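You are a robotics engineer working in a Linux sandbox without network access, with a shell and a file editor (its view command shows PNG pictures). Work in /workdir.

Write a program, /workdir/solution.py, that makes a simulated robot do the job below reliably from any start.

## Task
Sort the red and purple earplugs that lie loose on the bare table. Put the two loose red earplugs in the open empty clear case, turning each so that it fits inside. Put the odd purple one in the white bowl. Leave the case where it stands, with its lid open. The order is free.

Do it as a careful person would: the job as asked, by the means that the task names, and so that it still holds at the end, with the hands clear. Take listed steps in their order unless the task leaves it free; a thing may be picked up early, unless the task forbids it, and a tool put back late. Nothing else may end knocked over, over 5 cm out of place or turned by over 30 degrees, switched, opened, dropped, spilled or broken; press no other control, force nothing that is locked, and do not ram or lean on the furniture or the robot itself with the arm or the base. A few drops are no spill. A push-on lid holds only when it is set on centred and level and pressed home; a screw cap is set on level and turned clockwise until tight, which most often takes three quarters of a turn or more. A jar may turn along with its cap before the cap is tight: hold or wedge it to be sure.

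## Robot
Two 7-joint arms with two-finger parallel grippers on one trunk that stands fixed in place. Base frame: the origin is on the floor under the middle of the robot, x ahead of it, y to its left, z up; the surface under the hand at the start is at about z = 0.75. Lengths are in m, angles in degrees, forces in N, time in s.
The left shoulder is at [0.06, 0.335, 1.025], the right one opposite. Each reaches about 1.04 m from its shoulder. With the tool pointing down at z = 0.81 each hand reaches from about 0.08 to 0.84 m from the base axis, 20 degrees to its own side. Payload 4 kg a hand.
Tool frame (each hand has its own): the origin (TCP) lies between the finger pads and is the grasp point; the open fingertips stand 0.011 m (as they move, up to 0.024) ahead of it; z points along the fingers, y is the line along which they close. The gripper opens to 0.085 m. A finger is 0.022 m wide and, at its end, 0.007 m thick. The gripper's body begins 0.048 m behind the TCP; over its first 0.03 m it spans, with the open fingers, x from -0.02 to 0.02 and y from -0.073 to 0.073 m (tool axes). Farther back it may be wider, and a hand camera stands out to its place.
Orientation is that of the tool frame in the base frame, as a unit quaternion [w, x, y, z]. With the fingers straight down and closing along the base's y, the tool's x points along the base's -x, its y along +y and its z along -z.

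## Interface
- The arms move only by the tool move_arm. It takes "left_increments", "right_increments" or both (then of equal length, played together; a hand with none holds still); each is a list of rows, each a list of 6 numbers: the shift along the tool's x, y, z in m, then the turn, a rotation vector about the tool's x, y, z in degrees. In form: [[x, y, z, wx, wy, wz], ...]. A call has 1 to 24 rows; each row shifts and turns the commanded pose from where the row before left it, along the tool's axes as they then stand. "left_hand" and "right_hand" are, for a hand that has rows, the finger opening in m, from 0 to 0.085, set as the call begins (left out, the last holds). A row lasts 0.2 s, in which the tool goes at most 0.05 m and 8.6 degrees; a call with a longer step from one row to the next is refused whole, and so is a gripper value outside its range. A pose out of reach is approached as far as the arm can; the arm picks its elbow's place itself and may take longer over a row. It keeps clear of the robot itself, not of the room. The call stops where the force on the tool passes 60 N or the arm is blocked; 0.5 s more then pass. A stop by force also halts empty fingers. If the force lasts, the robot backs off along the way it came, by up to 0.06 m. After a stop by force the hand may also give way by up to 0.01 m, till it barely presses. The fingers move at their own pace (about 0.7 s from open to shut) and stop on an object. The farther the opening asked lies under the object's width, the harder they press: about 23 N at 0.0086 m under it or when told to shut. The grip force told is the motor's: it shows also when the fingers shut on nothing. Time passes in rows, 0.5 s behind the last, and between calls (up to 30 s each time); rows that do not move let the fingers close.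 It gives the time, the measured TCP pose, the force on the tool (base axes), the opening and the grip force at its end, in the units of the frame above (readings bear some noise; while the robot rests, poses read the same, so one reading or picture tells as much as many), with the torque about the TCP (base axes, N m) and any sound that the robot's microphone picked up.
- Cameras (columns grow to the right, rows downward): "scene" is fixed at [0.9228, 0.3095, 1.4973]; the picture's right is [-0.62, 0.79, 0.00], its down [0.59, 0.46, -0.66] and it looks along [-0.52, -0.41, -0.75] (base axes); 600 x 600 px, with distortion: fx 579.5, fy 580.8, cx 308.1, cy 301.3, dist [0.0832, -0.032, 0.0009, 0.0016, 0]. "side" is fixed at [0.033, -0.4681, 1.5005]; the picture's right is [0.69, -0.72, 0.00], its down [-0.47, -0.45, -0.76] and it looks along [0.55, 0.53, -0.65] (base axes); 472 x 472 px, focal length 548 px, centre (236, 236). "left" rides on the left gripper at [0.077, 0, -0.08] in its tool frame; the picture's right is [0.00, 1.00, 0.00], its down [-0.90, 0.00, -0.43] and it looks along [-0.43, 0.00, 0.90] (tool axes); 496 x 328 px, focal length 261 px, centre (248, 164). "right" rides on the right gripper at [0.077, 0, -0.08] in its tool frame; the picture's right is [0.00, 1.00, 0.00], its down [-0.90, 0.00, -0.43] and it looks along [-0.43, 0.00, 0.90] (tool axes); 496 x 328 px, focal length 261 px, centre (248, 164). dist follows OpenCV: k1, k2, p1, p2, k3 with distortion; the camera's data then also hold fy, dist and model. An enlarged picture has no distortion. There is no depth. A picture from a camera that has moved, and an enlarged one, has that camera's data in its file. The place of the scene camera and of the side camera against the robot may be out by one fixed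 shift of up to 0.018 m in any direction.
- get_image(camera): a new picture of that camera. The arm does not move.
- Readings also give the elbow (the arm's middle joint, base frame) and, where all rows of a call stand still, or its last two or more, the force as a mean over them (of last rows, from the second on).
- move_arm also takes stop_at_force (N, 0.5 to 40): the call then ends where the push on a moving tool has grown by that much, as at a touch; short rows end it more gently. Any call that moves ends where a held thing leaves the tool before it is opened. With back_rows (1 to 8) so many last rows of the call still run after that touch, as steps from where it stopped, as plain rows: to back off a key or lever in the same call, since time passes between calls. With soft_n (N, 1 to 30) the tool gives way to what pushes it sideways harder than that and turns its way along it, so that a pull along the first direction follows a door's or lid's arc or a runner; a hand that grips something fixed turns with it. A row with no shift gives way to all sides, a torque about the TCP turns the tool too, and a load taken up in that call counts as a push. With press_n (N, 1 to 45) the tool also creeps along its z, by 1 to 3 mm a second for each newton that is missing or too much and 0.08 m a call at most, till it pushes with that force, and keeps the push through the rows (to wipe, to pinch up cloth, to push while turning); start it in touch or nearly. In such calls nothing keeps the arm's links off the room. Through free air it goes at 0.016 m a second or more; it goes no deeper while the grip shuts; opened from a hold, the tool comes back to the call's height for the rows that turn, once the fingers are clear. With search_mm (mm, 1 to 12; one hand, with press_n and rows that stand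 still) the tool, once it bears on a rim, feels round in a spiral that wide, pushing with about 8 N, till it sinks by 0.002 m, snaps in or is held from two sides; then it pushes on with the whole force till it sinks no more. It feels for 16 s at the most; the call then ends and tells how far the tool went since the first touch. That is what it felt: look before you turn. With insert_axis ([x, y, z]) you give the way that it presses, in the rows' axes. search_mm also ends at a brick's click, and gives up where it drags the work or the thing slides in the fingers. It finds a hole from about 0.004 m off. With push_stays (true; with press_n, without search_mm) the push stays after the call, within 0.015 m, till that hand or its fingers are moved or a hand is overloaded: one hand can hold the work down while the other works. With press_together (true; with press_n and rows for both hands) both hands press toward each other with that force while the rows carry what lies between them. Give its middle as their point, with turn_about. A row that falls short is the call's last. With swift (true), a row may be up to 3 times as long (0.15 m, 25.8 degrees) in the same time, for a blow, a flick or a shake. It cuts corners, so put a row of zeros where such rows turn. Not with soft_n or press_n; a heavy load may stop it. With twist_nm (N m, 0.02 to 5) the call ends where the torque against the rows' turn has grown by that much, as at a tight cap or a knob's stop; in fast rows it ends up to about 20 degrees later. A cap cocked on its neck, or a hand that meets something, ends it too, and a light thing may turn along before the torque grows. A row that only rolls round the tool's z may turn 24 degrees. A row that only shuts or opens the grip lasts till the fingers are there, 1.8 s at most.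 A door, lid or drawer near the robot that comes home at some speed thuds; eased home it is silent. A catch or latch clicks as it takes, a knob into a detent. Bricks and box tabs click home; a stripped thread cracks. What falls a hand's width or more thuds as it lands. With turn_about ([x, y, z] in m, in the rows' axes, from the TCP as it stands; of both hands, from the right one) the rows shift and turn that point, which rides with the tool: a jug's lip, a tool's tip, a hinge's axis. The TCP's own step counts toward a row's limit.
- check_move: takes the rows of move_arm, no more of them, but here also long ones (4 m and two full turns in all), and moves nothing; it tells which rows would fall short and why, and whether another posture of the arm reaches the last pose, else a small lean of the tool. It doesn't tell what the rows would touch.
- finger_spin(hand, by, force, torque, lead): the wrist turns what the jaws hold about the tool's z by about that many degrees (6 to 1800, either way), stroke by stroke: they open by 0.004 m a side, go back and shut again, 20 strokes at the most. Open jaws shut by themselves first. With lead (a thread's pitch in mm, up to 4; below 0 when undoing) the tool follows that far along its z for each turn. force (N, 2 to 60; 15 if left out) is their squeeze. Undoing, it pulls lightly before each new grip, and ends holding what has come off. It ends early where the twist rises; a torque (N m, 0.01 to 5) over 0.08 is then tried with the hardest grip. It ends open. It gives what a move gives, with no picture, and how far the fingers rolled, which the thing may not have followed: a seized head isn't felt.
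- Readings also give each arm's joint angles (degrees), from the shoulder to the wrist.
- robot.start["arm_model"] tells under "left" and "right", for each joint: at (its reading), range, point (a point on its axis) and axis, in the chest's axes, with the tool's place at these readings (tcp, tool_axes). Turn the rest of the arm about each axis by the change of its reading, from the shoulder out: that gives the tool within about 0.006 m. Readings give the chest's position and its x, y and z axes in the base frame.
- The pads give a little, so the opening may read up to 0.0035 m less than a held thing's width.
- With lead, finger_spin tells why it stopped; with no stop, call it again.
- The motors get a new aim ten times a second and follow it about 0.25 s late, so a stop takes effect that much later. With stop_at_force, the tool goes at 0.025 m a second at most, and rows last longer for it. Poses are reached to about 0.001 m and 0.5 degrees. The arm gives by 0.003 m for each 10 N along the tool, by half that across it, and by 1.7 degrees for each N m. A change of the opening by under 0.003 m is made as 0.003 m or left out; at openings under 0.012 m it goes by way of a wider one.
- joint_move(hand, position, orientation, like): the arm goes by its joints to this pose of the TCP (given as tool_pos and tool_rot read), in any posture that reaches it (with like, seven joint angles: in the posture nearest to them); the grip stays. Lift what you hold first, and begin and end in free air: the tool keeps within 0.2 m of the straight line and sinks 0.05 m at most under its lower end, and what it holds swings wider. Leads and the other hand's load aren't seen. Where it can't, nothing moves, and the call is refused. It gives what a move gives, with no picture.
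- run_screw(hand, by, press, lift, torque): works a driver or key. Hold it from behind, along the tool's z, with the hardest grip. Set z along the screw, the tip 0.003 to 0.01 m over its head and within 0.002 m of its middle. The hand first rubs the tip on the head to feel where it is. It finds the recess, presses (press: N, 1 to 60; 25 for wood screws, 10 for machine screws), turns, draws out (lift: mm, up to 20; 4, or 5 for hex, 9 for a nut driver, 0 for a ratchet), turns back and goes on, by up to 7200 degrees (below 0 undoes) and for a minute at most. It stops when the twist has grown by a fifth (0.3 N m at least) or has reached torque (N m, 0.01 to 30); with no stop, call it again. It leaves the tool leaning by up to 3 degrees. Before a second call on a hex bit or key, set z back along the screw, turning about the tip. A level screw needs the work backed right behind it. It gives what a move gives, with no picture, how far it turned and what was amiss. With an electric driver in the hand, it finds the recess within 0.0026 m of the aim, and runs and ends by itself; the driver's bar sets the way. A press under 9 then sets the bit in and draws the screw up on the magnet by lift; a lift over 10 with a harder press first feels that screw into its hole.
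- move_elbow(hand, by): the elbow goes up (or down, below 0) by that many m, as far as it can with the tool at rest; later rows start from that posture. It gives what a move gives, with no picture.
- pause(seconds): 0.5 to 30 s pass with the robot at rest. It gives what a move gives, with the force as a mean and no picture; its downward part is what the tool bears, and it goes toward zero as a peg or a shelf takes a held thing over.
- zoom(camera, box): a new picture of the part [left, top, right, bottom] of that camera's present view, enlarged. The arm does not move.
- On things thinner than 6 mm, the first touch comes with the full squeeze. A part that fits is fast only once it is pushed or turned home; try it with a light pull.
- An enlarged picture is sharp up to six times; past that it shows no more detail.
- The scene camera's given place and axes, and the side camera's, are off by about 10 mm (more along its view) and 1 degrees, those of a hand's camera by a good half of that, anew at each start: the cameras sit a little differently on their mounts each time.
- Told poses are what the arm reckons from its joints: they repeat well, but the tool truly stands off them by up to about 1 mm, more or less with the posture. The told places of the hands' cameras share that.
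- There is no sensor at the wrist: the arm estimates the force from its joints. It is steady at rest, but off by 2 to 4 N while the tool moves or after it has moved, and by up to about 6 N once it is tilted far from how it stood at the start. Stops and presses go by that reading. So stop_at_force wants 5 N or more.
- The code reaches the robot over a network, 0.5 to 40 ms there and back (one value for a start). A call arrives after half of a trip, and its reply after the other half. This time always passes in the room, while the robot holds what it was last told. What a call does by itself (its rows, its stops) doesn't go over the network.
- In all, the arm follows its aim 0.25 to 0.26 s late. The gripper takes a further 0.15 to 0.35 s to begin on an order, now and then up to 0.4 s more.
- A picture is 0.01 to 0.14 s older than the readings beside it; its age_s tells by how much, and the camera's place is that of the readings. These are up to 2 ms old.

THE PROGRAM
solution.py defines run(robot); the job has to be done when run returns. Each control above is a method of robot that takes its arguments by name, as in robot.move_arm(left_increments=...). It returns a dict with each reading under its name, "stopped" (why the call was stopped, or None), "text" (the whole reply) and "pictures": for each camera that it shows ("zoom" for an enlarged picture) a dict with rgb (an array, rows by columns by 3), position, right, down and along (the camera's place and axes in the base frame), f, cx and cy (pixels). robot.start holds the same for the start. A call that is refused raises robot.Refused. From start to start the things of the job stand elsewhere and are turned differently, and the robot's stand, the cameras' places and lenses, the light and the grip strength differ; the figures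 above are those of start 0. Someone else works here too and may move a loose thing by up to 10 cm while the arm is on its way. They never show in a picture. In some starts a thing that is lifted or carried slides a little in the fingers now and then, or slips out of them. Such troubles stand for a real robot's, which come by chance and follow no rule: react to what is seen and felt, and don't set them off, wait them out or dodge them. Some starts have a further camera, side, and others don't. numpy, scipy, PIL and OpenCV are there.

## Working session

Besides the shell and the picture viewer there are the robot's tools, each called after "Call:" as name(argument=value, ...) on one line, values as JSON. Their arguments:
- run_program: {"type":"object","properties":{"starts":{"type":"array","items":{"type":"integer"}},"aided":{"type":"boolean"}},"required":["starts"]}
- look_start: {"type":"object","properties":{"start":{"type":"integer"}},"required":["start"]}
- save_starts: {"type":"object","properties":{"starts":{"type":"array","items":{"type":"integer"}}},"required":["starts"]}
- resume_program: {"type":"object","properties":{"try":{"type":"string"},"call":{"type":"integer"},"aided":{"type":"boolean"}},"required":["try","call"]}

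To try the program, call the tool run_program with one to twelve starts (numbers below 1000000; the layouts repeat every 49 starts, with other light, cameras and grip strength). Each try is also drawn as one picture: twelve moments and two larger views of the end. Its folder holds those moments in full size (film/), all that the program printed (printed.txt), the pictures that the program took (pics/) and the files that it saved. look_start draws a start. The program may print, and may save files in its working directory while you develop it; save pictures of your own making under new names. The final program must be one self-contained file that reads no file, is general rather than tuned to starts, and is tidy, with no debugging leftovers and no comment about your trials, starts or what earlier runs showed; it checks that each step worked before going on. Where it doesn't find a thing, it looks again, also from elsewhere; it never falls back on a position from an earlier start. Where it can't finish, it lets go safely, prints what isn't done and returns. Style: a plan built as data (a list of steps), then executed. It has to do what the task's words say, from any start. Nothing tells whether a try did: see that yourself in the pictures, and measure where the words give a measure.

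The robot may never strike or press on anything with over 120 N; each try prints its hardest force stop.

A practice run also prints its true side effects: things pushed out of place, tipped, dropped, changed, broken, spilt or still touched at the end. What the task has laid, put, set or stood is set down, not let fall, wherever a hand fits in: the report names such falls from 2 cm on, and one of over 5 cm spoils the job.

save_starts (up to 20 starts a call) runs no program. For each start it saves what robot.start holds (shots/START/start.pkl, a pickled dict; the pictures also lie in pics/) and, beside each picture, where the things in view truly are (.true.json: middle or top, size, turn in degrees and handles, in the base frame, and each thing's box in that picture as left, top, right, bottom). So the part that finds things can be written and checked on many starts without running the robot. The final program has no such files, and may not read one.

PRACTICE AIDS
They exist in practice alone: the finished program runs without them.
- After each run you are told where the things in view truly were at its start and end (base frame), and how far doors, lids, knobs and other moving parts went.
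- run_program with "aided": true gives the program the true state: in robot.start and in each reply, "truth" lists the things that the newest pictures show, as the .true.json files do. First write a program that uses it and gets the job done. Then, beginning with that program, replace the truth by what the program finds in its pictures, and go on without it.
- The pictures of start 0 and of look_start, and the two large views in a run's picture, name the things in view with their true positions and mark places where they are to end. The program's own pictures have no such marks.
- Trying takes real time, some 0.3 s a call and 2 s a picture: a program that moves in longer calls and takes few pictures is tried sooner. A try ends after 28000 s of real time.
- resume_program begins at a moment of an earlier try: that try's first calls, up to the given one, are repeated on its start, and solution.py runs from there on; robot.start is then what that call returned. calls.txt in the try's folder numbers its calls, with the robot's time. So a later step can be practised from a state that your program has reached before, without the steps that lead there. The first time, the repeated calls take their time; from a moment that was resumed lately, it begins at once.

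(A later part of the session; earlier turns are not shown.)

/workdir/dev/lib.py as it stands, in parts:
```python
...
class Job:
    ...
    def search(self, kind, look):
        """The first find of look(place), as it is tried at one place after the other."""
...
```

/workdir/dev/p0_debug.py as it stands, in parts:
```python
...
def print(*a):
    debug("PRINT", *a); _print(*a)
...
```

```bash
cd /workdir && python3 - <<'EOF'
import re,glob
rows=[]
for f in sorted(glob.glob('runs/0[12][0-9]_start*/log.txt')):
    if int(f[5:8])<13: continue
    L=open(f).read().split('\n')
    for i,l in enumerate(L):
        m=re.search(r'grip Grip\(Pose\(\[\s*([-\d.]+)\s+([-\d.]+)\s+([-\d.]+)\s*\] yaw (-?\d+) lean \[\s*([-\d.]+)\s+([-\d.]+)\s*\]\) open ([\d.]+) held Plug\(. \[\s*([-\d.]+)\s+([-\d.]+)\s+([-\d.]+)\s*\].*sq (\w+) cost ([\d.]+)\) plug Plug\(. \[.*?\] yaw (-?\d+)',l)
        if not m: continue
        nxt='\n'.join(L[i+1:i+12]).split('] grip Grip')[0]
        if 'shut' not in nxt: continue
        g=m.groups(); skew=(float(g[3])-float(g[12])+90)%180-90
        miss='closed beside' in nxt
        rows.append((abs(skew),(float(g[4])**2+float(g[5])**2)**.5,float(g[9]),g[10],float(g[11]),miss,f[5:-8],g[0],g[1],g[4],g[5],g[3]))
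print(len(rows),'grips',sum(r[5] for r in rows),'missed')
for r in sorted(rows):
    if r[5] or (r[3]=='True' and r[0]>3): print('skew %3.0f lean %2.0f depth %4.1f sq %s cost %4.1f miss %s'%r[:6],*r[6:])
EOF
```

```text
343 grips 3 missed
skew   7 lean  0 depth -3.8 sq True cost  2.5 miss False 015_start23 580.7 72.3 0. 0. 52
skew   7 lean  0 depth -3.8 sq True cost  2.9 miss False 014_start22 582.3 61.1 0. 0. -83
skew   7 lean  0 depth -3.8 sq True cost  3.6 miss False 018_start1523 622.3 114.9 0. 0. 15
skew   7 lean  0 depth -3.8 sq True cost  5.4 miss False 024_start36 510.8 6.5 0. 0. 23
skew   7 lean  3 depth -3.2 sq True cost  2.2 miss False 022_start5022 596.3 166.2 -2. 2. -40
skew   7 lean  7 depth -1.3 sq True cost  7.0 miss False 023_start7311 795.4 161. 7. 1. 69
skew   7 lean  7 depth -1.3 sq True cost  7.9 miss False 018_start157 795.4 162.3 7. 1. 69
skew   7 lean 12 depth -2.3 sq True cost  4.7 miss False 026_start14075 778.5 -40.2 12. -2. -12
skew   7 lean 12 depth -1.5 sq True cost  6.4 miss False 013_start3 836.9 219.9 12. 2. 9
skew   7 lean 15 depth -2.8 sq True cost  5.3 miss False 013_start8 788.7 83.5 6. -14. -65
skew   7 lean 15 depth -3.0 sq True cost  7.4 miss False 014_start25 777.6 84.2 3. -15. -79
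skew   7 lean 15 depth -2.0 sq True cost  7.3 miss False 016_start25 776.7 88.2 3. -15. -79
skew   7 lean 18 depth -0.4 sq True cost  5.8 miss False 022_start42 854.1 152.8 18. 1. 4
skew   7 lean 18 depth -0.4 sq True cost  5.8 miss False 022_start5138 854. 152.8 18. 1. 4
skew   7 lean 18 depth -0.4 sq True cost  5.8 miss False 023_start5138 854. 152.8 18. 1. 4
skew   7 lean 18 depth -0.4 sq True cost  5.8 miss False 027_start5138 854.2 152.9 18. 1. 4
skew   7 lean 21 depth -1.3 sq True cost  6.9 miss False 027_start494956 848. 167.6 18. 10. 30
skew   7 lean 21 depth -1.3 sq True cost  7.9 miss False 018_start494956 848.1 167.8 18. 10. 30
skew   7 lean 21 depth -1.3 sq True cost  8.3 miss False 014_start26 790.6 -59. 6. 20. 74
skew   7 lean 21 depth -1.3 sq True cost  7.9 miss False 018_start494956 869.2 135.2 18. -11. -31
skew   7 lean 21 depth  0.1 sq True cost  7.7 miss False 014_start22 813.9 -4.9 14. 16. 48
skew   7 lean 24 depth  0.6 sq True cost  7.1 miss False 024_start31 818.7 131.2 18. 16. 42
skew   7 lean 24 depth  0.6 sq True cost  7.4 miss False 027_start494956 803.5 -42.8 8. 23. 71
skew   7 lean 24 depth  0.6 sq True cost  8.4 miss False 018_start494956 803.6 -42.6 8. 23. 70
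skew   7 lean 27 depth  1.1 sq True cost  8.5 miss False 013_start11 840.8 150.8 21. 17. 38
skew   7 lean 30 depth -0.5 sq True cost  8.6 miss False 023_start7115 856.4 -148.4 15. 26. 61
skew   7 lean 30 depth -0.5 sq True cost  8.6 miss False 023_start7311 854.5 -151.3 15. 26. 61
skew   7 lean 30 depth -0.5 sq True cost  9.6 miss False 018_start157 854.9 -149.8 15. 26. 61
skew   7 lean 34 depth -0.3 sq True cost  8.3 miss False 022_start5378 900.8 119.4 32. 10. 17
skew   7 lean 39 depth -0.1 sq True cost  9.4 miss False 024_start44 858.9 -60.8 22. -32. -55
skew  14 lean  4 depth  2.4 sq True cost 11.3 miss False 015_start20 536.4 -15.6 3. 3. -6
skew  14 lean 24 depth -0.2 sq True cost 18.3 miss False 022_start32 806. 223.3 23. 7. 11
skew  14 lean 28 depth -0.8 sq True cost 10.3 miss False 013_start13 829.8 130.2 21. 18. 41
skew  14 lean 33 depth -0.3 sq True cost  9.9 miss False 023_start7077 885.1 11.9 29. 16. 29
skew  14 lean 39 depth -0.1 sq True cost 10.8 miss False 027_start21 877. 8.6 22. 32. 56
skew  14 lean 39 depth -0.1 sq True cost 12.1 miss False 013_start21 877.3 8.8 22. 32. 56
skew  14 lean 39 depth -0.1 sq True cost 13.4 miss False 018_start735021 876.8 8.7 21. 33. 57
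skew  14 lean 40 depth -0.1 sq True cost 11.2 miss True 023_start7077 877.4 8.6 22. 33. 56
skew  21 lean  9 depth -0.6 sq True cost 16.5 miss True 015_start17 467.8 56.7 8. -4. 67
skew  90 lean 36 depth -2.5 sq False cost 17.8 miss True 022_start5378 932.7 120.2 36. 1. 2
```

```bash
cd /workdir && cmp solution.py dev/final_v4.py && cmp solution.py runs/030_start103824/solution.py && cmp solution.py runs/029_start20012/solution.py && echo "same file as in the last 24 tries" && grep -nE "^(import|from) " solution.py && grep -cE "debug|keep\(|open\(|pickle|truth" solution.py
```

```text
same file as in the last 24 tries
6:from contextlib import suppress
7:from copy import copy
8:from dataclasses import dataclass, field, replace
9:from functools import cached_property, partial
10:from itertools import product
12:import cv2
13:import numpy as np
14:from scipy import ndimage, optimize
15:from scipy.spatial.transform import Rotation
0
```

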